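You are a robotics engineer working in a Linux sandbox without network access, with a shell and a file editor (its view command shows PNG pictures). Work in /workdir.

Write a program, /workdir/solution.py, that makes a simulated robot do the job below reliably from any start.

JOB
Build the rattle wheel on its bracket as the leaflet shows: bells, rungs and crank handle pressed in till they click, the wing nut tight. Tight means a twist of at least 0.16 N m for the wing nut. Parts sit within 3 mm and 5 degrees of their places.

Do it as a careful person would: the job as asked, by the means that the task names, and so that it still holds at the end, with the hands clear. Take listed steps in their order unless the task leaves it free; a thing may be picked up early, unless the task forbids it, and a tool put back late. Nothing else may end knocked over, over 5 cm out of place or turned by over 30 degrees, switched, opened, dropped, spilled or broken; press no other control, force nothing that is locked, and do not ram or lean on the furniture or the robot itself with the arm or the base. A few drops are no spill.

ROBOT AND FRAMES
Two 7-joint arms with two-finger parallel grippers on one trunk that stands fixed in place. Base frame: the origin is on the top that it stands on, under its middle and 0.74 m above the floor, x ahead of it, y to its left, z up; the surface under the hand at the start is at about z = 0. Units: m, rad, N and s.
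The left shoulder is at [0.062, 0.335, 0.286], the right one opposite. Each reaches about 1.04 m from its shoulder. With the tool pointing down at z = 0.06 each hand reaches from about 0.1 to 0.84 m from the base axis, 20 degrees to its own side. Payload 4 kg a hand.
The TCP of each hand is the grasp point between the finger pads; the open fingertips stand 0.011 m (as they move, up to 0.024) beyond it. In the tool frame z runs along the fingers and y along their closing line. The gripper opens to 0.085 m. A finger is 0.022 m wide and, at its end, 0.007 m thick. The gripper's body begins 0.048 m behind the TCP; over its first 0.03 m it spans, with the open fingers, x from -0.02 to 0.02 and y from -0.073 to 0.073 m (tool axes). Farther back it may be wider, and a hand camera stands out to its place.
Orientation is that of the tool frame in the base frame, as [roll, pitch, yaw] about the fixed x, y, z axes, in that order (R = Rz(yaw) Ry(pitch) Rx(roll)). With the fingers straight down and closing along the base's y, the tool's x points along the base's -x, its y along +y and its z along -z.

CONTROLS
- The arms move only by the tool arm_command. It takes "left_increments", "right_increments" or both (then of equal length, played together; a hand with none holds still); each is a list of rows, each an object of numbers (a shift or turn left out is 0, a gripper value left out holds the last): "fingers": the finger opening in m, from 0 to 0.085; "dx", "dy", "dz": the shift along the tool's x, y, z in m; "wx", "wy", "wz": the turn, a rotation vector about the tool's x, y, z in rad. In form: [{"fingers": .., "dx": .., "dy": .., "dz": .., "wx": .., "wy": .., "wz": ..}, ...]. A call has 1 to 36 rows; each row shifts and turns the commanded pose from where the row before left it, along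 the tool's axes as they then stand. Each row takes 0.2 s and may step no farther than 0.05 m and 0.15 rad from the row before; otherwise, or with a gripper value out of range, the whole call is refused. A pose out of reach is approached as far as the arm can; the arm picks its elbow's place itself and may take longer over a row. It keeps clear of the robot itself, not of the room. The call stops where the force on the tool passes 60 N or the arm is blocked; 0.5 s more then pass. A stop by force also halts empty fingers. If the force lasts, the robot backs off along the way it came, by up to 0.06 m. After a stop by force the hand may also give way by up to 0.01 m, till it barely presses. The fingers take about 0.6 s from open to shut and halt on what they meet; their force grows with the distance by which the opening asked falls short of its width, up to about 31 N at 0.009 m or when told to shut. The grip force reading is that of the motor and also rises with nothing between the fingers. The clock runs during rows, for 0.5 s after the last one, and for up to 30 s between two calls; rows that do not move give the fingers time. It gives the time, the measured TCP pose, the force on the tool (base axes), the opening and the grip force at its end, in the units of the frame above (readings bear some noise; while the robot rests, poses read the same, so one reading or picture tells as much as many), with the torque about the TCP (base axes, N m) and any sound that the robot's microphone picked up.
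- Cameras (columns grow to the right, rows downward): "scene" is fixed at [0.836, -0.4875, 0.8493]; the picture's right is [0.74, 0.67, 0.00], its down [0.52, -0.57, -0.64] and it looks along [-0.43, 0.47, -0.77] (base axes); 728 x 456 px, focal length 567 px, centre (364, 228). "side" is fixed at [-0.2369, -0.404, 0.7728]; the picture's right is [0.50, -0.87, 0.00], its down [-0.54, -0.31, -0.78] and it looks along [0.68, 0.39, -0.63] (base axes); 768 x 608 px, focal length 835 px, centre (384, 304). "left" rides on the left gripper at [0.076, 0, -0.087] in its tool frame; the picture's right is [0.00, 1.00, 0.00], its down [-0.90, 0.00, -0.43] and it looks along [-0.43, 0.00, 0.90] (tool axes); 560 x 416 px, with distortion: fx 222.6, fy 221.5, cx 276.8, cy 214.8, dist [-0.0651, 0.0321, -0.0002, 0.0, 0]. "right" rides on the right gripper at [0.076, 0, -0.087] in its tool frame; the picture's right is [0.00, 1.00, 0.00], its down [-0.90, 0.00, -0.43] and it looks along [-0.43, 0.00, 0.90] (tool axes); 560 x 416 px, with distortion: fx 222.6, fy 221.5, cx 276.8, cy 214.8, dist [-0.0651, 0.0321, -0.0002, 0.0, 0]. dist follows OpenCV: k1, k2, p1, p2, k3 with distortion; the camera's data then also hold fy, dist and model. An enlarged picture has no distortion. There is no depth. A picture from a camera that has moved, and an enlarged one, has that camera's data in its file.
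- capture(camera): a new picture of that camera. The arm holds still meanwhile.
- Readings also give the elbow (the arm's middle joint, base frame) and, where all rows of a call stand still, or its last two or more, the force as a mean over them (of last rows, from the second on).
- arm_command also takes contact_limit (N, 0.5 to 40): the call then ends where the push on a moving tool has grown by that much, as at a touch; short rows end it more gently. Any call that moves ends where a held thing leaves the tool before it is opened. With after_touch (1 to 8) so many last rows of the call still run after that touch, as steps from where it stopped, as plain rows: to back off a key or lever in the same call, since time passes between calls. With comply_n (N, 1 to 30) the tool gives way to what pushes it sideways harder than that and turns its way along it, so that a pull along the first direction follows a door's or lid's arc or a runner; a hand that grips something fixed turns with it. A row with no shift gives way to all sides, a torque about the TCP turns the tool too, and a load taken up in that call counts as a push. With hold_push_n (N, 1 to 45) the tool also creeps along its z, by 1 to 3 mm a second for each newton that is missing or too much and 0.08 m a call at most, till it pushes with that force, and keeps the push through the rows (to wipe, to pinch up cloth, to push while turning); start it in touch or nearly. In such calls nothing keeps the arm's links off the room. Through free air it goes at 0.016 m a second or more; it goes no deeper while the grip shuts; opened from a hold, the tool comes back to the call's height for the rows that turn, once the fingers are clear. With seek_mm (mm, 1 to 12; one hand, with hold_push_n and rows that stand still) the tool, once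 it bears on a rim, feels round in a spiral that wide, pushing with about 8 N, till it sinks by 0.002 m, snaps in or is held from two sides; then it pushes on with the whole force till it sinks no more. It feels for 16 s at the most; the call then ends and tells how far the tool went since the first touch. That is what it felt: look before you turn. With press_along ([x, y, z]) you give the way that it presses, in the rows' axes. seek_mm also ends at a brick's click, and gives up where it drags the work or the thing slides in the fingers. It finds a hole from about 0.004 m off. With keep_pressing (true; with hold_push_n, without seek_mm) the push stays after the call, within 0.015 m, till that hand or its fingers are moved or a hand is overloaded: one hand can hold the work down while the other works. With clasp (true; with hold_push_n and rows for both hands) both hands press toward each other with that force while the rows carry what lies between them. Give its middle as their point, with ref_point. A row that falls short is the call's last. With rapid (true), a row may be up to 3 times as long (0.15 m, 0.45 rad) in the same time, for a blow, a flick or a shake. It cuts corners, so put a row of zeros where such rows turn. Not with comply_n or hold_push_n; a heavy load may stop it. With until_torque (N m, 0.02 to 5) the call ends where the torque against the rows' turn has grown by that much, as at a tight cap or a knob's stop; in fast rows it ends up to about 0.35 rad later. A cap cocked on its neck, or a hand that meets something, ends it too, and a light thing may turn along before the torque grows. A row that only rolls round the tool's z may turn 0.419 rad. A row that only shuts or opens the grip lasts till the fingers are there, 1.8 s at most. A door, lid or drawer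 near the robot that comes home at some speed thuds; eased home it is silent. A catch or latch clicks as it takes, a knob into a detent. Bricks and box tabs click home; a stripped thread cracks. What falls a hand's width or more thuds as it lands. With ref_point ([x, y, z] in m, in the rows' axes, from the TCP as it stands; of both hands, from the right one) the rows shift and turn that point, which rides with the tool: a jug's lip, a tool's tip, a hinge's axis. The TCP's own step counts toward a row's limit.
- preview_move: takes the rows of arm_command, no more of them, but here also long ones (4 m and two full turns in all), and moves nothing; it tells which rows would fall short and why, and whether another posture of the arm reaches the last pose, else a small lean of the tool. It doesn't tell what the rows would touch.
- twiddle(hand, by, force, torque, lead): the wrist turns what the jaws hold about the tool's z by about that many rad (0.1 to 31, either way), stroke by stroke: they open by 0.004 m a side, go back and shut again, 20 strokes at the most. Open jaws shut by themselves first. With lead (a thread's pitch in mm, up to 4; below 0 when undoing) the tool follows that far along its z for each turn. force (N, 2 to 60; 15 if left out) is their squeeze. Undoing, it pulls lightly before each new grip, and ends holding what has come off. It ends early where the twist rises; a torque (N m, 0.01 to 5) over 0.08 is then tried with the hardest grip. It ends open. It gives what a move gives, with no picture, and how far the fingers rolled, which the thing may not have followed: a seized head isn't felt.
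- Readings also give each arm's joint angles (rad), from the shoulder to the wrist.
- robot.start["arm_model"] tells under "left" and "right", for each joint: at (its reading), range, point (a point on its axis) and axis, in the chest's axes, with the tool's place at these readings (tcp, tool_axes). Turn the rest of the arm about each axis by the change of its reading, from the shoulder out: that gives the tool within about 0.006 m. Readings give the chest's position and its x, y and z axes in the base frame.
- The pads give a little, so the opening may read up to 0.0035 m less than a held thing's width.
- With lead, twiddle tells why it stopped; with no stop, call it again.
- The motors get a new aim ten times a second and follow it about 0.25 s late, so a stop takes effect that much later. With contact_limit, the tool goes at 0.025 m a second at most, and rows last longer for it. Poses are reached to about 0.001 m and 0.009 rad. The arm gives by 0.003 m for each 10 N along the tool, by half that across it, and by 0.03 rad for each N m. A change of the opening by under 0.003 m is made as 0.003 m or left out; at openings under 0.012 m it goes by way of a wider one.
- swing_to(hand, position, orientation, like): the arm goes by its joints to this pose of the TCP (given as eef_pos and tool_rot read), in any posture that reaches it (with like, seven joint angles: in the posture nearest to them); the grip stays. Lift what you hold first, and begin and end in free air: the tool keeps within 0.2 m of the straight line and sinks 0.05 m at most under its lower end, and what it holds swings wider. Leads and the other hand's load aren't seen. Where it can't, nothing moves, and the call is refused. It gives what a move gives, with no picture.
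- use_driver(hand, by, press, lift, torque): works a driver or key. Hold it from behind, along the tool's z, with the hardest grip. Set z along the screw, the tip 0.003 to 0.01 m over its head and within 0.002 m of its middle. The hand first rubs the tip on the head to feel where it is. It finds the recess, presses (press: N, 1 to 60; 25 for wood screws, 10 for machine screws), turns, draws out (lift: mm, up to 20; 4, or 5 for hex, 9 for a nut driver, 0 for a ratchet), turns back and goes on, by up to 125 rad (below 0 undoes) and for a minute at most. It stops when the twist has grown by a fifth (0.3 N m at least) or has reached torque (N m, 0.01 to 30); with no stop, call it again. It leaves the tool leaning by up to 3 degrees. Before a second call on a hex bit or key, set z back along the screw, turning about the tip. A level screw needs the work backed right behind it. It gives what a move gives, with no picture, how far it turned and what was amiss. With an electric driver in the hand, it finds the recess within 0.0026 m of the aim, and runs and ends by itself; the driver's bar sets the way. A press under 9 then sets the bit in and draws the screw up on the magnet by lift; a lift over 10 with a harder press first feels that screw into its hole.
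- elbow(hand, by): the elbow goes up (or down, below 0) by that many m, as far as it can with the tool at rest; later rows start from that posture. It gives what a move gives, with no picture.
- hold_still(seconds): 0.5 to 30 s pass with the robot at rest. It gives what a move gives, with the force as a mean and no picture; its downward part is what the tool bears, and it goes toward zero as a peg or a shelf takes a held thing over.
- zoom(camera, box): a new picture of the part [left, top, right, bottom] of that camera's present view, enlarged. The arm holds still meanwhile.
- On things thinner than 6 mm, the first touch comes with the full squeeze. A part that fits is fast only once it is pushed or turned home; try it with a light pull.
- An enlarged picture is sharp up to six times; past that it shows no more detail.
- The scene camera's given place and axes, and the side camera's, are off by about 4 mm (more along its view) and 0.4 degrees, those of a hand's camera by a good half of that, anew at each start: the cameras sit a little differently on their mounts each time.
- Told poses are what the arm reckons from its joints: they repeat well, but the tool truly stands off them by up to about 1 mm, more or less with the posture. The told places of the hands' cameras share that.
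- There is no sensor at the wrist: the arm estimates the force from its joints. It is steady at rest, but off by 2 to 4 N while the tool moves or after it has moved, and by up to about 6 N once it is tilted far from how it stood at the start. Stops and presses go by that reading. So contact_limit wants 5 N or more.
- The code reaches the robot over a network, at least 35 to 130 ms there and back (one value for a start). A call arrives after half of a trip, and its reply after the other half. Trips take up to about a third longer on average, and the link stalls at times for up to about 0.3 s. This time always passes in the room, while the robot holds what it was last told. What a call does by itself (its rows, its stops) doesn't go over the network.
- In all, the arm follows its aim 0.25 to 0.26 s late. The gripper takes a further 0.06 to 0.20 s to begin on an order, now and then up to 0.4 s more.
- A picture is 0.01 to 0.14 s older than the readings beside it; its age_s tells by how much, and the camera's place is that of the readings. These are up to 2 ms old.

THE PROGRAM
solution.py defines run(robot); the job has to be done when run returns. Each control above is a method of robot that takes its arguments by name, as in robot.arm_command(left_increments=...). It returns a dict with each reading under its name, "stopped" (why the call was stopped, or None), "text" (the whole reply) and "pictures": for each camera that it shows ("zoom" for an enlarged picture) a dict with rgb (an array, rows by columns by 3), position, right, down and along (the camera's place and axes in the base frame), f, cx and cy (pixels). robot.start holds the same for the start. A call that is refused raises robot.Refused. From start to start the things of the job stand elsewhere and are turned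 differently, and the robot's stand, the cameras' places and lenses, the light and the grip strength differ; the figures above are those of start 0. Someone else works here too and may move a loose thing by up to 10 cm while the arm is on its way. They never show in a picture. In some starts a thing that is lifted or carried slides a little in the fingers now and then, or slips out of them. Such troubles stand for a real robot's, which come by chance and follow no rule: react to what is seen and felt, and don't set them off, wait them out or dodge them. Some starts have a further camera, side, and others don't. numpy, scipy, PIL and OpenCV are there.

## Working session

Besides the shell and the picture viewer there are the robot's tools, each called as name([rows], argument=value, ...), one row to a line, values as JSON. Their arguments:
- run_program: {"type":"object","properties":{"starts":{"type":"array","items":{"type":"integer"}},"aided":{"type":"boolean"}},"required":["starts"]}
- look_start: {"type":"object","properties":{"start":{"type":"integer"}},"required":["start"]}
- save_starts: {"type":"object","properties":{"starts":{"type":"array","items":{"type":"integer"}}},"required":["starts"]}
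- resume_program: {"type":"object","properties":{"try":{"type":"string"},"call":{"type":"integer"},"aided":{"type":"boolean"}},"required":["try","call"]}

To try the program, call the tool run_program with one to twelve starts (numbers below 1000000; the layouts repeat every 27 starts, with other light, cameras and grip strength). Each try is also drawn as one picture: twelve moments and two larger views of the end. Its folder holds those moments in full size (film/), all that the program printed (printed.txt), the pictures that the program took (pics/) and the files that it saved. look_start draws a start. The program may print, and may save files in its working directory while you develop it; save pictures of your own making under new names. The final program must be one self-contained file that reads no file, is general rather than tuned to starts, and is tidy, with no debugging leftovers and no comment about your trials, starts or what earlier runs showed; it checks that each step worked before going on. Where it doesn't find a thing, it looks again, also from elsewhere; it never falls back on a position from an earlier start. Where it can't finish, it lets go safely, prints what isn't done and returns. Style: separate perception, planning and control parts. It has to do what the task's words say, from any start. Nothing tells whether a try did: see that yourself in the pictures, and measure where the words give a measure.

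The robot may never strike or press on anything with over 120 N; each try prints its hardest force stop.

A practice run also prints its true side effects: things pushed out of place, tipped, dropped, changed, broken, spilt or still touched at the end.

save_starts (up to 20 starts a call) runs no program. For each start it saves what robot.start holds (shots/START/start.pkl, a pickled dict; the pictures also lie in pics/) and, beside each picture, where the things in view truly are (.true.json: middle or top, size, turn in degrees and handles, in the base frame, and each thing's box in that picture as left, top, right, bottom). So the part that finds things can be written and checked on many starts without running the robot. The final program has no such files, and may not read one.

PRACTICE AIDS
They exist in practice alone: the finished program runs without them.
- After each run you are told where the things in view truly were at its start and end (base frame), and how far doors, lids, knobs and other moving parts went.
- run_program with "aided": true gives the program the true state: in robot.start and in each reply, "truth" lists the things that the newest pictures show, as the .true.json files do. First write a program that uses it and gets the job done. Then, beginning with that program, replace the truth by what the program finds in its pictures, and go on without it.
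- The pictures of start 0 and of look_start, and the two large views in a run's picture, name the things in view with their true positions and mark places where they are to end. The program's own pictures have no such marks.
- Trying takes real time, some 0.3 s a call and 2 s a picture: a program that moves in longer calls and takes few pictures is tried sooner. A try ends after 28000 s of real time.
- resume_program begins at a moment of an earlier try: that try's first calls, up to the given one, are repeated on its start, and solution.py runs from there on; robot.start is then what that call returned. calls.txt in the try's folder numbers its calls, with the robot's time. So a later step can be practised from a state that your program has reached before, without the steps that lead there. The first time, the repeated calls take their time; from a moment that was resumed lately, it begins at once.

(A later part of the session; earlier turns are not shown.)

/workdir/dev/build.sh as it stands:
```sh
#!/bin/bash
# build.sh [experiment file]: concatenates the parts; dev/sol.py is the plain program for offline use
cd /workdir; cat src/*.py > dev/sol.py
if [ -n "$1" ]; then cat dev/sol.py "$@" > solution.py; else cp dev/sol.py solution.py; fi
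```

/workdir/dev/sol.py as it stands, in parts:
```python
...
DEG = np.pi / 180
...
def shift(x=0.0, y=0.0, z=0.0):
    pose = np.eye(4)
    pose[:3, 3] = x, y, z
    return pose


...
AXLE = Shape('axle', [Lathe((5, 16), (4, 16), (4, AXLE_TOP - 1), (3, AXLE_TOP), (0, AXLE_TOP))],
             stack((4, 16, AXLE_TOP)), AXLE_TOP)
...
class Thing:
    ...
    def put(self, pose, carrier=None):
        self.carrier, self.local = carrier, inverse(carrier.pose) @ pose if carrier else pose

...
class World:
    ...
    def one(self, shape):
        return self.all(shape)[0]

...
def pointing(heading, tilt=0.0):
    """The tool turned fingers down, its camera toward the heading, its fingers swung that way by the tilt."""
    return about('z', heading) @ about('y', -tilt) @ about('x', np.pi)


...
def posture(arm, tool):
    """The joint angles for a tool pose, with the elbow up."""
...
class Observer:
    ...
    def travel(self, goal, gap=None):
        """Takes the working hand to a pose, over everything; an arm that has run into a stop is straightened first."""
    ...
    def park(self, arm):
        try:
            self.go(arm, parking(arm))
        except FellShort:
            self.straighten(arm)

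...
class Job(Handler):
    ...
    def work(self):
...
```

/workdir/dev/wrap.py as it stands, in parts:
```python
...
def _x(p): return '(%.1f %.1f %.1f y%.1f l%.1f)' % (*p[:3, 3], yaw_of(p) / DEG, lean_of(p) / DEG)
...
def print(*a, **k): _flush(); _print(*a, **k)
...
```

```bash
cd /workdir; cat src/80_handler.py; sed -n 1,200p src/50_planning.py
```

```text
# ======================================================================================
# Handling: taking parts, setting them down, and picking up those that have fallen
# ======================================================================================

class Handler(Observer):
    def __init__(self, robot):
        super().__init__(robot)
        self.cleared = []  # spots of the table that something has been taken from
        self.first_sight = NO_FIX  # the held part in the tool frame, as it showed when it was taken

    def fetch(self, part, goals, free_yaw, entry):
        """Takes a part for one of the poses that `goals()` gives, and returns the one that the grasp suits."""
        for _ in range(6):
            if part.astray:
                self.search(part)
            else:
                self.overlook()
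            plan = None
            if lean_of(part.pose) < DEG and not (part.shape is COVER and apart(part.pose, self.axle) < 10):
                plan = self.approach(part, lambda: plan_transfer(self.world, self.arms, part, goals(), free_yaw, entry))
            if plan:
                self.grasp(part, plan)
                return plan.goal
            if not part.astray:
                self.rescue(part)
        raise Setback(f'the {part.shape.name} could not be taken')

    def approach(self, part, planner):
        """Goes before a part and looks at it, till it is where the plan takes it to be. Returns that plan.

        Returns None if there is no plan, or if the part is gone; it is then marked as astray.
        """
        for _ in range(4):
            plan = planner()
            if plan is None:
                return None
            self.take_arm(plan.arm)
            before = part.pose
            self.travel(before @ plan.grasp @ shift(z=-LOOK_BACK), plan.width + ROOM_TO_CLOSE)
            if not self.spot(part) and not part.settled:
                part.failed.append(before @ plan.grasp)
                break
            moved = untwist(inverse(before) @ part.pose)
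            if np.linalg.norm(moved[:3]) < 4 and np.linalg.norm(moved[3:]) < 8 * DEG:
                return plan
        part.astray = True
        return None

    def grasp(self, part, plan):
        arm, tool, lying_at = self.arm, part.pose @ plan.grasp, part.pose
        part.astray = True
        part.failed.append(tool)
        arm.glide(arm.line(tool @ shift(z=-26), 15))
        if arm.run(arm.line(tool, 5), contact_limit=8):
            if apply(inverse(tool), arm.pose[:3, 3])[2] < -3:
                raise Setback(f'the fingers met something on the way to the {part.shape.name}')
            arm.nudge((0, 0, 0.8))
        arm.set_gap(0)
        if abs(arm.gap - plan.width + 0.5) > 2.5:
            arm.set_gap(plan.width + ROOM_TO_CLOSE)
            raise Setback(f'the fingers did not close on the {part.shape.name}')
        local = inverse(arm.pose) @ part.pose
        local[1, 3] = 0 if lean_of(part.pose) < DEG else inverse(plan.grasp)[1, 3]
        part.put(arm.pose @ local, arm)
        arm.held, part.astray, part.failed, part.finds = part, False, [], []
        if apply(lying_at, part.shape.solids.surface(5))[:, 2].min() < 3:
            self.cleared.append(shift(*middle_of(part.shape, lying_at)[:2]))
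        self.first_sight = self.look_in_hand((0.5, 0.5, 0, 0, 0, 0.1 * (part.shape in (HUB, COVER, NUT))))
        if plan.pull.any():
            arm.nudge((0, 0, 1), plan.pull, step=5, contact_limit=6)

    def view_in_hand(self):
        part = self.arm.held
        return self.arm.look(middle_of(part.shape, part.pose), 2.3 * part.shape.radius + 0.5 * part.shape.height + 12)

    def look_in_hand(self, freedom):
        """The held part's fix in the tool frame."""
        arm, part = self.arm, self.arm.held
        fix = fit([self.view_in_hand()], part.shape, part.pose, freedom, self.world.screens(part), widths=(9, 5, 3))
        return fix._replace(pose=inverse(arm.pose) @ fix.pose)

    def check_hold(self):
        """Finds out whether the part has slid in the fingers, and takes that into account."""
        arm, part, first = self.arm, self.arm.held, self.first_sight
        if first.support < CLUTTER:
            return
        view, was, screens = self.view_in_hand(), arm.pose @ first.pose, self.world.screens(part)
        fixes = [fit([view], part.shape, shift(z=rise) @ was, (0.1, 0.1, 3 * (rise != 0), 0, 0, 0), screens)
                 for rise in (0, -1.5, -4, -6.5, -9, -11.5, 1.5, 4)]
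        fix = max(fixes, key=lambda each: each.support + 0.05 * (each is fixes[0]))
        slide = fix.pose[2, 3] - was[2, 3]
        if fix.support < 0.55 * first.support:
            raise Setback(f'the {part.shape.name} has turned in the fingers')
        if abs(slide) > 1:
            part.put(shift(z=slide) @ part.pose, arm)
            self.first_sight = first._replace(pose=inverse(arm.pose) @ shift(z=slide) @ was)

    def carry(self, goal):
        """Takes the held part to a pose."""
        self.travel(goal @ inverse(self.arm.held.local))

    def align(self, goal):
        self.arm.settle(goal @ inverse(self.arm.held.local))

    def let_go(self, pose, carrier=None):
        arm, part = self.arm, self.arm.held
        arm.held = None
        part.put(pose, carrier)
        arm.set_gap(arm.gap + ROOM_TO_CLOSE + 0.5)
        return part

    def clearings(self, shape):
        """Spots of the table that were seen to be free."""
        return plan_clearings(self.world, self.latest_overview, shape) + self.cleared

    def set_down(self, goal):
        """Lowers the held part to a clear spot and leaves it; where it comes to rest has to be seen."""
        arm = self.arm
        self.carry(shift(z=14) @ goal)
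        if arm.nudge((0, 0, -19), step=4, contact_limit=7):
            arm.nudge((0, 0, 1))
        part = self.let_go(goal)
        arm.glide(arm.line(shift(z=6) @ arm.aim @ shift(z=-30), 10))
        arm.glide(arm.line(shift(z=part.shape.height) @ arm.aim, 20))
        part.astray = True

    def rescue(self, part):
        """Takes a part as it lies, and stands it up on a clear spot, or at least lays it there more handily."""
        spots = self.clearings(part.shape) + [shift(*middle_of(part.shape, part.pose)[:2])] * int(part.pose[2, 3] < 14)
        plan = self.approach(part, lambda: plan_rescue(self.world, self.arms, part, spots))
        if plan:
            self.grasp(part, plan)
            self.set_down(plan.goal)
        elif not part.astray:
            self.push_clear(part)

    def push_clear(self, part):
        """Pushes a part that lies too cramped to be taken more into the open."""
        plan = plan_push(self.world, self.arms, part)
        if plan is None:
            part.astray = True
            raise Setback(f'no way to get at the {part.shape.name}')
        arm, tool, slide = plan
        self.take_arm(arm)
        self.travel(tool @ shift(z=-LOOK_BACK), 0)
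        part.astray = True
        if not arm.run(arm.line(tool, 5), contact_limit=8):
            arm.nudge(slide, contact_limit=8)
            part.put(shift(*(arm.pose - tool)[:2, 3]) @ part.pose)
        arm.glide(arm.line(arm.aim @ shift(z=-LOOK_BACK), 10))

    def put_aside(self):
        """Stands the held part on a clear spot, so that it can be taken anew."""
        arm, part = self.arm, self.arm.held
        turn, spots = about('z', heading_of(inverse(part.local))), self.clearings(part.shape)
        _, goal = plan_set_down(self.world, arm, part, inverse(part.local @ turn), arm.gap, spots, True)
        if goal is None:
            self.let_go(part.pose).astray = True
        else:
            self.set_down(goal @ inverse(turn))


# ======================================================================================
# Planning: how to hold each part, and the ways between
# ======================================================================================

Grip = namedtuple('Grip', 'width floor')  # floor: how far over the part's underside the fingers end
GRIPS = {SPACER: Grip(20, 4), HUB: Grip(26, 36), BELL: Grip(20, 11), RUNG: Grip(12, 44),
         COVER: Grip(28, 12.5), WASHER: Grip(24, 1.3), NUT: Grip(17.6, 2.5), CRANK: Grip(19, 14)}
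# Where else a fallen part can be held: (height on its axis, width there).
HOLDS = {SPACER: [(7, 20)], WASHER: [(3, 24)], NUT: [(13, 37)], BELL: [(BALL, 20), (4, 12)],
         CRANK: [(21.5, 19), (5, 15)], RUNG: [(height, 12) for height in (43, 55, 32, 21, 9)], HUB: [], COVER: []}
PAD_SPOTS = [(0, 8), (6, 5), (-6, 5), (0, 4.5), (7, 3), (-7, 3)]  # from the pads' middle line and from their end
ROOM_TO_CLOSE = 12  # the jaws come open by this much more than the part's width
LOOK_BACK = 45  # a part is looked at from this far before its grasp
LONGEST_REACH, SHORTEST_REACH = 722, 262
WIDEST_ROLL = 150 * DEG
PARKING_HEIGHT = 430
FIRST_TURN = -60 * DEG  # starts the wing nut on its thread
FORK_GAP, FORK_OPEN, FORK_PLAY = 21, 48, 30 * DEG  # the fingers as a fork that drives the nut by its wings
FORK_SWING = 105 * DEG  # a stroke runs from this roll to its opposite
HEADINGS = np.arange(0, 360, 15) * DEG
TILTS = np.array([0, 10, -10, 20, 30, 40, 50, 60]) * DEG
FIXTURES = (TABLE + stack((60, 0, 130), (35, 130, 900))
            + stack((50, 0, 350)).moved(shift(62, 335)) + stack((50, 0, 350)).moved(shift(62, -335)))

# grasp: the tool's pose in the part's frame; pull: the level shift that frees the part before it is lifted
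Transfer = namedtuple('Transfer', 'cost arm grasp width goal pull', defaults=[np.zeros(3)])


def pointing(heading, tilt=0.0):
    """The tool turned fingers down, its camera toward the heading, its fingers swung that way by the tilt."""
    return about('z', heading) @ about('y', -tilt) @ about('x', np.pi)


def heading_of(tool):
    return bearing(tool[:2, 1]) + np.pi / 2


def grasp_on(grip, heading, tilt):
    """The tool's pose in a part's frame. A tilted hand takes the part near the low corner of its pads."""
    aside = np.clip(tilt / (15 * DEG), -1, 1) * 5
    rise = (11 - abs(aside)) * abs(np.sin(tilt))
    return shift(z=grip.floor + rise) @ pointing(heading, tilt) @ shift(aside, 0, -fingertip(grip.width))


def wrist_of(tool):
    return apply(tool, (0, 0, -WRIST_BEHIND_TCP))


def roll_of(arm, tool):
    """About how far the last joint stands from its middle, where the camera faces away from the shoulder."""
    return wrap(heading_of(tool) - bearing(wrist_of(tool) - arm.shoulder))


def elbow_of(arm, wrist):
    """Where the elbow is if it stands straight over the line from the shoulder to the wrist."""
    ahead = unit(wrist - arm.shoulder)
    length = np.clip(np.linalg.norm(wrist - arm.shoulder), 110, UPPER_ARM + FOREARM)
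    along = (length ** 2 + UPPER_ARM ** 2 - FOREARM ** 2) / (2 * length)
    up = unit((0, 0, 1) - ahead * ahead[2])
    return arm.shoulder + along * ahead + np.sqrt(max(UPPER_ARM ** 2 - along ** 2, 0)) * up


def posture(arm, tool):
    """The joint angles for a tool pose, with the elbow up."""
    wrist = wrist_of(tool)
    elbow, azimuth = elbow_of(arm, wrist), bearing(wrist - arm.shoulder)
    upper, fore = (np.arctan2(link[0], link[2])
                   for link in apply(about('z', -azimuth), [elbow - arm.shoulder, wrist - elbow]))
    hand = about('y', -fore) @ about('z', -azimuth) @ tool
    return np.array([azimuth, upper, 0.0, wrap(fore - upper), -bearing(hand[:2, 2]), lean_of(hand),
                     np.arctan2(hand[2, 1], hand[2, 0])])


def forearm_cloud(arm, tool):
    """Points under and beside the forearm."""
    wrist = wrist_of(tool)
    side = unit(np.cross((0, 0, 1), wrist - arm.shoulder))
    line = np.linspace(wrist, elbow_of(arm, wrist), 12)
    return np.vstack([line - (0, 0, 50), line + 42 * side - (0, 0, 30), line - 42 * side - (0, 0, 30)])


def strain(arm, tool):
    """The cost of a pose to the arm; infinite out of reach."""
    reach = np.linalg.norm(wrist_of(tool) - arm.shoulder)
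    if not SHORTEST_REACH < reach < LONGEST_REACH:
        return np.inf
    swivel, bend, roll = np.abs(posture(arm, tool)[4:])
    roll = max(roll, abs(roll_of(arm, tool)))
    if roll > WIDEST_ROLL or swivel > 1.7 or not 0.35 < bend < 2.0:
        return np.inf
    return (max(0, reach - 685) / 30) ** 2 + max(0, 310 - reach) / 30 + 0.5 * (roll / WIDEST_ROLL) ** 4


def crowding(arm, tool, gap, obstacles):
    """The cost of the hand's nearness to things; infinite where it would touch."""
    cloud = np.vstack([apply(tool, hand_cloud(round(gap))), forearm_cloud(arm, tool)])
    distances = (obstacles + FIXTURES).gaps(cloud).min(1)
    return np.inf if distances.min() < 0.8 else float((2 * np.maximum(0, 1 - distances / 12) ** 3
                                                       + 0.1 * (1 - distances / 30)).sum())


def pose_cost(arm, tools, gap, obstacles, passed=()):
    """The cost of standing at each of the tool poses, and of reaching the passed ones."""
    cost = max(strain(arm, tool) for tool in list(tools) + list(passed))
    if np.isfinite(cost):
        cost += max(crowding(arm, tool, gap, obstacles) for tool in tools)
    return cost


def pick_cost(arm, part, tool, gap, obstacles):
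    """The cost of coming in along the tool to take a part, and of lifting it."""
    way_in = [tool, tool @ shift(z=-LOOK_BACK / 2), tool @ shift(z=-LOOK_BACK)]
    lifted = shift(z=70 if part.shape.radius < 30 else 30) @ tool
    mishaps = sum(np.linalg.norm(untwist(inverse(tool) @ other) / np.repeat((25, 0.4), 3)) < 1 for other in part.failed)
    return pose_cost(arm, way_in, gap, obstacles, [lifted]) + 3 * mishaps


def tilt_cost(tilt):
    return abs(tilt) / (14 * DEG) + 0.2 * (tilt < 0)


def plan_transfer(world, arms, part, goals, free_yaw, entry):
    """The cheapest way to take a part to one of the goal poses, coming down on it from the height `entry`.

    The first arm is preferred. With free_yaw the part may end turned any way about the vertical.
    The wing nut is taken with its wings between the fingers, and so that it can be given its first turn.
    """
    grip, obstacles = GRIPS[part.shape], world.obstacles(part)
    gap = grip.width + ROOM_TO_CLOSE
    headings = np.array([0, np.pi]) if part.shape is NUT else HEADINGS
    best = None
    for arm_index, arm in enumerate(arms):
        for tilt in TILTS:
            base = tilt_cost(tilt) + 6 * arm_index
            if best and base > best.cost:
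                continue

            @functools.lru_cache(maxsize=None)
            def place_cost(goal_index, heading):
                goal = goals[goal_index]
                tool = goal @ grasp_on(grip, heading * DEG, tilt)
                passed = [shift(z=entry - goal[2, 3]) @ tool]
                if part.shape is NUT:
                    passed.append(goal @ grasp_on(grip, heading * DEG + FIRST_TURN, tilt))
                return pose_cost(arm, [tool], gap, obstacles, passed)

            for heading in headings:
                grasp = grasp_on(grip, heading, tilt)
                tool = part.pose @ grasp
                cost = base + pick_cost(arm, part, tool, gap, obstacles)
                if not np.isfinite(cost) or best and cost > best.cost:
                    continue
                for index in range(len(goals)):
                    for spin in HEADINGS if free_yaw else (0.0,):
                        goal = goals[index] @ about('z', spin)
                        rolls = [roll_of(arm, pose) for pose in (arm.pose, tool, goal @ grasp)]
                        total = (cost + place_cost(index, round((heading + spin) / DEG) % 360)
                                 + 0.08 * np.abs(np.diff(rolls)).sum())
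                        if np.isfinite(total) and (best is None or total < best.cost):
                            best = Transfer(total, arm, grasp, grip.width, goal)
    return best


def way_out(part, tool, gap, obstacles):
    """The level pull that frees a taken part from what hangs over it, so that it can be lifted; or None."""
    skin = part.shape.solids.surface(4)
    cloud = np.vstack([apply(part.pose, skin[np.hypot(*skin[:, :2].T) > 5.5]), apply(tool, fingers(gap).surface(8))])
    allowed = np.minimum(obstacles.gaps(cloud).min(1) - 0.7, 1.0)
    pulls = [on_circle(radius, angle)[:3, 3] for radius in (10, 20, 35, 55) for angle in HEADINGS[::2]]
    for pull in [np.zeros(3)] + pulls:
        steps = [pull + (0, 0, z) for z in range(6, 80, 9)]
        steps += [pull * share + (0, 0, 1) for share in np.linspace(1, 0, int(np.linalg.norm(pull) / 4), False)]
        if all((obstacles.gaps(cloud + step, 3).min(1) > allowed).all() for step in steps):
            return pull
    return None


def any_grasps(part):
    """All ways to hold a part that lies anyhow: (cost, turn, hold, width), the grasp being turn @ hold.

    The turn leaves the part's shape as it is; the hold closes along the turned part's y, or on its two ends.
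    """
    shape = part.shape
    holds = [(0.0, grasp_on(GRIPS[shape], 0, tilt), GRIPS[shape].width) for tilt in TILTS]
    for (rank, (height, width)), (aside, depth) in itertools.product(enumerate(HOLDS[shape]), PAD_SPOTS):
        holds += [(0.3 * rank + (8 - depth) / 5,
                   shift(z=height) @ pointing(0, tilt) @ shift(aside, 0, depth - fingertip(width)), width)
                  for tilt in np.r_[-140:-20:15, 0, 35:150:10] * DEG]
    if shape in (SPACER, BELL, RUNG, CRANK):
        lying = about('y', LYING.get(shape, np.pi / 2))
        span = apply(lying, shape.solids.surface(2.0))[:, 0]
        width = shape.height + (shape in LYING)
        middle = inverse(lying) @ shift((span.min() + span.max()) / 2, 0, middle_of(shape, lying)[2])
        holds += [(2 + (8 - depth) / 5, middle @ pointing(heading) @ shift(aside, 0, depth - fingertip(width)), width)
                  for aside, depth in PAD_SPOTS for heading in (np.pi / 2, -np.pi / 2)]
    for flip in [np.eye(4)] + [end_over_end(shape)] * (shape in TWO_ENDED):
        downhill = bearing(-(part.pose @ flip)[2, :2])
        for heading in downhill + HEADINGS:
            for cost, hold, width in holds:
                across_wings = width > GRIPS[NUT].width
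```

```bash
cd /workdir; cat > tmp/x.py <<'EOF'

RESUME = ('039_start14', 364)
CAP = 364 + 250
def experiment(job):
    ax = job.world.one(AXLE); print('axle', _x(ax.pose)); ax.put(shift(1.6, 2.2) @ ax.pose)
    del job.steps[1:]
    job.work()
    arm = job.arm
    def tell(): print('   joints', arm.joints, 'want', posture(arm, arm.pose) * arm.senses)
    def go(x, y, z, h, t):
        try: job.travel(shift(x, y, z) @ pointing(h * DEG, t * DEG), 85)
        except Setback as e: print(e)
        tell()
    go(690.7, -54.2, 212.3, 30, 15)
    go(700.7, -112.8, 200.8, 90, 48)
    go(636.4, 24.7, 163.9, -30, 62)
    go(690.7, -54.2, 212.3, 30, 15)
    go(636.4, 24.7, 163.9, -30, 62)
    go(700.7, -112.8, 200.8, 90, 48)
    go(565.3, -14.4, 259.2, 0, 48)
    job.park(arm); tell()
EOF
dev/build.sh tmp/x.py dev/wrap.py
```

```text
(no output)
```

resume_program(try="039_start14", call=364, aided=true)

```text
start 14: the program ran to its end; ended at 1490 s after 250 calls; force stops 0; side effects: rr nut is still touched; picture: runs/044_start14/film.png
truly, at the start (base frame, m): axle spacer middle [0.577, 0.025, 0.027], turned 95.0 degrees; hub disc middle [0.84, 0.07, 0.029], turned -97.0 degrees; cover disc middle [0.932, -0.098, 0.013], turned -51.0 degrees; nylon washer middle [0.527, 0.021, 0.029], turned 95.0 degrees; spool rung middle [0.585, -0.075, 0.037], turned 95.0 degrees; spool rung middle [0.589, -0.125, 0.037], turned 95.0 degrees; spool rung middle [0.535, -0.079, 0.037], turned 95.0 degrees; spool rung middle [0.539, -0.129, 0.037], turned 95.0 degrees; spool rung middle [0.485, -0.083, 0.037], turned 95.0 degrees; spool rung middle [0.49, -0.133, 0.037], turned 95.0 degrees; brass bell middle [0.581, -0.025, 0.034], turned 95.0 degrees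; brass bell middle [0.531, -0.029, 0.034], turned 95.0 degrees; crank handle middle [0.481, -0.033, 0.035], turned 95.0 degrees; wing nut middle [0.477, 0.017, 0.03], turned -95.0 degrees; rattle wheel leaflet middle [0.749, -0.295, 0.133], turned 179.0 degrees; parts holder middle [0.533, -0.054, 0.016], turned -175.0 degrees
truly, at the end (base frame, m): axle spacer middle [0.7, -0.014, 0.023], turned 1.0 degrees; hub disc middle [0.7, -0.014, 0.059], turned -179.0 degrees; cover disc middle [0.7, -0.014, 0.101], turned 180.0 degrees; nylon washer middle [0.7, -0.014, 0.117], turned 90.0 degrees; spool rung middle [0.721, 0.024, 0.066], turned -76.0 degrees; spool rung middle [0.744, -0.014, 0.066], turned -89.0 degrees; spool rung middle [0.677, 0.023, 0.066], turned -91.0 degrees; spool rung middle [0.678, -0.053, 0.066], turned -75.0 degrees; spool rung middle [0.722, -0.052, 0.066], turned -164.0 degrees; spool rung middle [0.656, -0.015, 0.066], turned -135.0 degrees; brass bell middle [0.677, -0.028, 0.056], turned 33.0 degrees; brass bell middle [0.722, -0.001, 0.056], turned -150.0 degrees; crank handle middle [0.481, -0.033, 0.035], turned 95.0 degrees; wing nut middle [0.7, -0.015, 0.138], turned 164.0 degrees; parts holder middle [0.533, -0.054, 0.016], turned -175.0 degrees; rattle wheel leaflet middle [0.75, -0.293, 0.133], turned 179.0 degrees
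ut tight: the wing nut does not show on the axle
wing nut tight: the right arm was stopped: stopped in row 23 (right hand): the arm was blocked; the commanded pose is now the measured one
wing nut tight: the wing nut does not show on the axle
Traceback (most recent call last):
SystemError: call cap

[]
```

```bash
cd /workdir; cat dev/lg; W=190 dev/lg 044_start14 364 470 | cut -c1-190
```

```text
#!/bin/bash
# lg run from to : log lines between two call numbers
awk -v a=$2 -v b=${3:-9999} '/^  #/{n=substr($1,2)+0} n>=a && n<=b' /workdir/runs/$1/out.txt | sed -e 's/stopped in row \([0-9]*\) ([a-z]* hand): the force on the tool changed.*now l/TOUCH\1/' -e 's/ q3 [-0-9.]* q5 [-0-9.]*//' | grep -v '^  File\|^    [a-z_.]*(.*)$\|^ *[~^]*$\|^Traceback' | cut -c1-${W:-190}
  #365 544s r (630.1 -84.6 237.1 h103 t11.9) n11  F[-1.0, 0.2, -1.0] Tz-0.06 g85.1 q7 1.77  
      true wheel hub -149 cov 210
    locate holder pic[1] (534.5 -53.9 0.2 y-175.4 l0.0) sup 0.85 n179 d[-0.1 -0.2  0.   0.   0.   0. ]
    fit cover disc pic[2] (700.4 -14.4 87.9 y-150.1 l0.0) sup 0.90 n521 d[ 2.6  0.9 -0.1  0.   0.  -0.1]
    plan_transfer cost 2.25 right pick (478.5 15.7 48.5 h85 t10.0) place (701.7 -13.1 156.8 h60 t10.0) w18
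  #368 546s r (477.4 6.4 91.8 h85 t9.9) n8  F[0.2, 1.2, 0.9] Tz0.04 g30.0 q7 1.50  
    locate wing nut pic[3] (478.1 16.8 20.2 y-95.7 l0.0) sup 0.69 n464 d[-0.1 -0.5  0.   0.   0.  -0.3]
  #370 547s r (477.9 11.6 74.1 h84 t10.0) n3  F[0.0, -1.1, -0.3] Tz0.18 g30.0 q7 1.51  
  #371 549s r (478.1 15.5 48.2 h84 t10.0) n6 contact=8 F[-1.3, -0.1, -0.4] Tz0.04 g30.0 q7 1.53  
  #372 550s r (478.1 15.8 48.4 h84 t10.0) n1  F[-1.2, 0.0, 0.2] Tz0.04 g17.1 q7 1.53  
    fit wing nut pic[4] (478.1 17.1 20.2 y-95.6 l0.0) sup 0.76 n300 d[-0.4  0.   0.  -0.   0.   0.1]
      in hand, expected (478.0 16.7 20.2 y-95.7 l0.0)
      truth wing nut [477.  17.  30.] yaw -95.0 tilt 0
  #374 554s r (701.7 -12.9 164.2 h60 t10.0) n18  F[-0.3, -1.9, -0.6] Tz0.13 g17.1 q7 0.89  
    fit wing nut pic[5] (702.2 -11.5 136.4 y-120.0 l0.0) sup 0.74 n300 d[-0.1 -0.1  4.4  0.   0.   0. ] best of 8, first 0.73
  #376 556s r (701.9 -12.8 165.4 h60 t10.0) n2  F[0.2, -1.5, -1.3] Tz0.11 g17.1 q7 0.89  
  #377 557s r (702.4 -12.9 158.3 h60 t10.0) n3 contact=8 F[-0.7, -0.5, -1.0] Tz0.18 g17.1 q7 0.90 TOUCH3 
  #378 558s r (702.5 -13.0 158.3 h60 t10.0) n2  F[-1.0, -0.9, 1.0] Tz0.18 g17.1 q7 0.90  
  #379 561s r (701.8 -14.1 158.4 h0 t10.1) n10  F[-0.4, -2.7, 1.7] Tz0.13 g17.1 q7 -0.16  
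  #380 562s r (701.7 -13.1 164.0 h0 t10.0) n4  F[-1.1, 0.1, -2.9] Tz0.05 g17.1 q7 -0.17  
  #381 565s r (701.0 -14.2 161.6 h61 t9.7) n12  F[-0.5, 0.1, -1.2] Tz0.06 g17.1 q7 0.89  
  #382 566s r (700.5 -12.8 162.3 h60 t10.1) n2  F[-0.7, -0.5, -1.6] Tz0.10 g17.1 q7 0.89  
  #383 567s r (700.9 -12.6 158.6 h60 t10.1) n2 contact=8 F[0.3, -0.4, -1.1] Tz0.06 g17.1 q7 0.90 TOUCH2 
  #384 568s r (701.0 -12.7 158.6 h60 t10.2) n2  F[-0.3, -0.9, 1.2] Tz0.07 g17.1 q7 0.90  
  #385 571s r (701.9 -12.4 158.9 h0 t10.2) n10  F[0.0, -1.1, 2.1] Tz-0.05 g17.1 q7 -0.17  
  #386 572s r (700.8 -11.6 164.8 h0 t10.0) n4  F[0.2, -1.1, -2.1] Tz0.04 g17.1 q7 -0.18  
  #387 575s r (702.7 -13.3 162.4 h60 t10.0) n12  F[-1.1, 0.2, -1.5] Tz0.07 g17.1 q7 0.89  
  #388 576s r (702.6 -13.6 158.4 h60 t10.2) n2 contact=8 F[-3.3, -1.6, 5.2] Tz-0.07 g17.1 q7 0.89  
  #389 577s r (702.9 -13.5 158.4 h60 t10.2) n2  F[-3.8, -1.9, 7.5] Tz-0.07 g17.1 q7 0.90  
  #390 580s r (703.2 -13.5 158.7 h0 t10.5) n10  F[2.5, -3.2, 8.7] Tz0.15 g17.1 q7 -0.16  
  #391 581s r (701.2 -12.9 164.5 h0 t9.9) n6  F[0.2, -0.1, -0.3] Tz0.07 g17.1 q7 -0.17  
  #392 584s r (700.5 -13.8 161.6 h60 t9.9) n12  F[-0.1, -0.4, -2.2] Tz0.13 g17.1 q7 0.89  
  #393 585s r (701.1 -14.5 162.0 h60 t9.9) n2  F[0.2, -0.2, -1.6] Tz0.14 g17.1 q7 0.90  
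  #394 586s r (699.7 -15.8 157.4 h60 t9.6) n2 contact=8 F[-1.3, -3.1, -1.6] Tz0.05 g17.1 q7 0.90 TOUCH2 
  #395 587s r (699.7 -15.9 157.4 h60 t9.7) n2  F[-3.8, -4.6, 1.2] Tz0.06 g17.1 q7 0.90  
  #396 590s r (699.0 -14.6 157.5 h0 t9.9) n10  F[-4.9, -6.8, 1.4] Tz0.00 g17.1 q7 -0.16  
  #397 591s r (699.0 -14.6 157.5 h0 t9.8) n4  F[-1.4, -5.4, -8.5] Tz0.03 g17.1 q7 -0.16  
  #398 592s r (699.0 -14.6 157.5 h0 t9.8) n3  F[-3.5, -6.2, -2.2] Tz0.02 g17.1 q7 -0.16  
  #399 594s r (699.0 -14.5 157.4 h0 t9.8) n1  F[-0.7, -0.6, -1.2] Tz0.00 g48.3 q7 -0.16  
  #400 596s r (701.7 -11.2 170.9 h26 t7.5) n7  F[-0.8, -0.5, -2.3] Tz0.02 g48.3 q7 0.25  
    fit wing nut pic[6] (702.7 -12.4 130.1 y29.2 l0.0) sup 0.32 n364 d[ 0.4 -0.4  1.6  0.   0.  -0.8] best of 36, first 0.24
wing nut tight: the wing nut does not show on the axle
  #402 598s r (701.7 -11.4 170.7 h26 t7.5) n1  F[-0.9, -0.4, -2.2] Tz0.02 g54.3 q7 0.25  
  #403 600s r (702.1 -11.8 216.1 h26 t7.5) n6 contact=20 F[-0.2, -0.3, -1.3] Tz-0.02 g54.3 q7 0.19  
  #404 603s r (629.2 -84.9 237.6 h104 t11.7) n12  F[-0.1, 0.1, -1.6] Tz-0.05 g85.1 q7 1.76  
    locate holder pic[7] (534.7 -54.4 0.2 y-175.5 l0.0) sup 0.93 n140 d[-0.2  0.2  0.   0.   0.  -0. ]
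    fit cover disc pic[8] (700.4 -14.7 88.0 y-150.1 l0.0) sup 0.90 n515 d[ 2.7  1.2 -0.1  0.   0.  -0. ]
    fit wing nut pic[9] (703.0 -12.0 129.5 y0.0 l0.0) sup 0.30 n162 d[0.9 0.3 0.9 0.  0.  0. ]
  #408 608s r (567.2 -12.6 258.7 h-0 t47.8) n19  F[0.5, -1.1, -2.8] Tz0.15 g85.1 q7 -0.01  
  #410 612s r (326.5 -444.1 430.6 h100 t-0.1) n17  F[-1.0, 0.0, -0.9] Tz-0.03 g85.1 q7 1.48  
  #411 618s r swing_to (376.9 -444.2 429.5 h100 t0.1) n0  F[-1.0, -1.3, -1.2] Tz0.09 g85.1 q7 2.10  
  #412 622s r (661.5 -37.1 242.8 h30 t14.9) n16  F[-1.2, -2.0, -1.2] Tz0.08 g85.1 q7 0.10  
  #414 625s r (702.2 -111.3 201.0 h90 t47.9) n13  F[-1.2, 0.0, -1.4] Tz-0.04 g85.1 q7 1.60  
    find_part wing nut pic[10, 11, 12] at [702. -12. 138.] -> (700.5 -14.9 127.1 y-0.7 l1.0) sup 0.63 n422 ev 3.7 29.7s
      truth wing nut [700. -15. 138.] yaw 179.0 tilt 0
    leads [[704.0, -17.0, 137.0], [667.0, -16.0, 104.0], [625.0, -268.0, 128.0], [486.0, 16.0, 29.0], [676.0, 60.0, 23.0]] 
  #416 662s r (666.7 -41.7 217.4 h-90 t-22.0) n33  F[0.1, -0.1, -0.9] Tz0.10 g85.1 q7 -1.66  
  #418 667s r (531.0 -16.3 225.3 h-0 t48.1) n21  F[0.6, -2.5, -3.4] Tz0.33 g85.1 q7 -1.46  
  #420 669s r (624.9 -40.0 209.5 h30 t15.0) n8  F[-0.3, -1.1, -2.4] Tz0.12 g85.1 q7 -0.15  
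    find_part wing nut pic[13, 14, 15] at [667. -16. 104.] -> (700.8 -15.1 128.5 y-0.8 l1.4) sup 0.71 n494 ev 5.8 36.4s
      truth wing nut [700. -15. 138.] yaw 179.0 tilt 0
  #422 702s r (565.5 -15.4 259.4 h-0 t48.0) n8  F[0.5, -1.2, -1.5] Tz0.28 g85.1 q7 -1.39  
  #424 704s r (658.8 -38.9 244.2 h30 t14.9) n7  F[-0.6, 0.4, -1.5] Tz0.11 g85.1 q7 -0.08  
  #426 707s r (701.2 -113.4 200.4 h90 t47.9) n13  F[0.0, 0.1, -0.7] Tz0.12 g85.1 q7 1.37  
    find_part wing nut pic[16, 17, 18] at [701. -15. 138.] -> (700.6 -15.3 127.4 y179.3 l0.3) sup 0.64 n418 ev 4.0 32.5s
      truth wing nut [700. -15. 138.] yaw 179.0 tilt 0
  #428 739s r (630.1 -84.7 237.7 h103 t12.2) n8  F[-0.2, -0.7, -2.6] Tz0.08 g85.1 q7 1.20  
    locate holder pic[19] (534.4 -54.4 0.2 y-175.5 l0.0) sup 0.90 n140 d[ 0.1  0.3  0.   0.   0.  -0. ]
    fit cover disc pic[20] (700.3 -14.8 87.2 y-150.2 l0.0) sup 0.90 n509 d[ 2.8  1.3 -0.9  0.   0.  -0. ]
    plan_transfer cost 2.05 right pick (697.0 -15.3 156.5 h-1 t20.0) place (699.1 -14.1 157.5 h30 t20.0) w18
  #431 743s r (681.5 -14.6 199.1 h-1 t20.2) n15  F[0.3, -1.8, -1.4] Tz0.18 g30.0 q7 -0.77  
    locate wing nut pic[21] (700.9 -14.8 127.4 y179.0 l0.0) sup 0.75 n444 d[-0.3 -0.5  0.   0.   0.  -0.4]
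  #433 745s r (688.8 -15.2 180.6 h-1 t19.8) n3  F[-1.4, -0.9, -1.0] Tz0.10 g30.0 q7 -0.76  
  #434 746s r (697.8 -15.1 156.2 h-1 t19.8) n6 contact=8 F[-0.3, -0.2, -2.9] Tz-0.01 g30.0 q7 -0.76  
  #435 747s r (697.8 -14.9 156.5 h-1 t19.9) n1  F[0.2, -1.4, -1.5] Tz0.03 g17.1 q7 -0.77  
    fit wing nut pic[22] (700.6 -14.6 127.4 y178.7 l0.0) sup 0.74 n313 d[ 0.3 -0.2  0.   0.   0.  -0.3]
      in hand, expected (700.9 -14.9 127.4 y179.0 l0.0)
      truth wing nut [700. -15. 138.] yaw 179.0 tilt 0
  #437 750s r (698.1 -16.8 156.9 h30 t19.3) n11  F[-0.6, -3.2, -16.3] Tz-0.03 g17.1 q7 -0.17  
    fit wing nut pic[23] (700.3 -15.5 127.3 y-150.4 l0.7) sup 0.71 n315 d[-0.   0.2  3.5  0.   0.   0. ] best of 8, first 0.69
  #439 752s r (698.2 -16.7 157.0 h30 t18.9) n2  F[-1.9, -5.8, -16.1] Tz0.04 g17.1 q7 -0.17  
  #440 752s r (698.3 -16.8 157.0 h30 t18.9) n2  F[-3.2, -6.7, -15.9] Tz0.09 g17.1 q7 -0.16  
  #441 753s r (698.2 -16.8 157.0 h30 t19.0) n1 contact=8 F[-4.6, -7.2, -15.5] Tz0.08 g17.1 q7 -0.17  
  #442 754s r (698.2 -16.8 157.0 h30 t19.1) n2  F[-5.3, -7.6, -15.3] Tz0.09 g17.1 q7 -0.17  
  #443 757s r (697.9 -13.4 157.5 h-30 t19.6) n10  F[-4.5, -9.9, -13.4] Tz0.17 g17.1 q7 -1.23  
  #444 758s r (697.9 -13.3 157.6 h-30 t19.5) n4  F[-3.7, -8.2, -13.9] Tz0.12 g17.1 q7 -1.22  
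  #445 759s r (697.9 -13.3 157.6 h-30 t19.5) n3  F[-4.7, -8.9, -13.4] Tz0.13 g17.1 q7 -1.22  
  #446 761s r (698.1 -12.9 158.1 h-30 t19.5) n1  F[1.4, -0.7, -3.1] Tz-0.05 g48.3 q7 -1.22  
  #447 764s r (701.0 -10.2 180.4 h27 t7.9) n12  F[-1.2, -1.1, 0.1] Tz0.07 g48.3 q7 -0.10  
    fit wing nut pic[24] (701.8 -12.4 125.4 y149.7 l0.0) sup 0.38 n338 d[ 0.3  0.3  0.9  0.   0.  -0.3] best of 36, first 0.22
wing nut tight: the wing nut does not show on the axle
  #449 767s r (701.0 -10.1 180.2 h27 t7.9) n1  F[-1.2, -1.1, 0.1] Tz0.07 g54.3 q7 -0.10  
  #450 769s r (701.4 -10.3 224.6 h27 t7.9) n6 contact=20 F[1.1, -0.9, -0.8] Tz0.04 g54.3 q7 -0.07  
  #451 772s r (629.9 -83.1 242.4 h103 t12.3) n12  F[-0.9, 0.3, -1.0] Tz0.00 g85.1 q7 1.23  
    locate holder pic[25] (534.5 -54.4 0.2 y-175.5 l0.0) sup 0.90 n138 d[-0.1  0.3  0.   0.   0.  -0.1]
    fit cover disc pic[26] (700.5 -15.0 87.3 y-150.2 l0.0) sup 0.90 n521 d[ 2.8  1.5 -0.7  0.   0.  -0.1]
    fit wing nut pic[27] (702.8 -11.4 129.5 y0.0 l0.0) sup 0.24 n162 d[0.6 0.9 1.  0.  0.  0. ]
  #455 777s r (566.4 -11.3 262.3 h0 t48.1) n19  F[0.0, -0.8, -1.3] Tz0.16 g85.1 q7 -1.23  
  #457 779s r (660.4 -36.2 245.5 h30 t15.2) n7  F[0.3, -1.0, -1.4] Tz0.22 g85.1 q7 -0.02  
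  #459 782s r (702.6 -109.8 201.9 h90 t48.1) n13  F[-0.9, -0.7, -0.6] Tz0.00 g85.1 q7 1.45  
    find_part wing nut pic[28, 29, 30] at [702. -12. 138.] -> (700.6 -15.5 128.0 y150.8 l2.1) sup 0.62 n423 ev 3.6 30.3s
      truth wing nut [700. -15. 138.] yaw 150.0 tilt 0
    leads [[735.0, -21.0, 104.0], [706.0, -264.0, 119.0], [849.0, -225.0, 8.0], [1016.0, -221.0, 8.0], [1093.0, -9.0, 8.0]] 
  #461 818s r (639.3 34.5 141.3 h-30 t61.8) n24  F[1.5, -1.8, -2.8] Tz0.18 g85.1 q7 -1.45  
  #463 824s r (326.4 -443.5 431.7 h100 t0.0) n22  F[0.6, 1.3, -0.7] Tz0.00 g85.1 q7 2.12  
  #464 825s r swing_to (376.9 -444.8 429.9 h100 t-0.2) n0  F[-0.4, -0.9, -1.2] Tz0.07 g85.1 q7 2.10  
  #465 830s r (694.4 -43.4 211.5 h30 t15.3) n17  F[-0.4, 0.1, -1.8] Tz0.13 g85.1 q7 0.16  
  #467 832s r (686.1 -106.2 166.6 h60 t47.8) n7  F[-1.1, -0.2, -1.4] Tz0.00 g85.1 q7 1.12  
    find_part wing nut pic[31, 32, 33] at [735. -21. 104.] -> (700.9 -14.8 127.0 y150.5 l0.1) sup 0.65 n497 ev 4.4 29.2s
      truth wing nut [700. -15. 138.] yaw 150.0 tilt 0
  #469 865s r (565.2 -16.1 257.9 h0 t47.9) n16  F[0.9, -1.1, -0.9] Tz0.13 g85.1 q7 -1.07  
```

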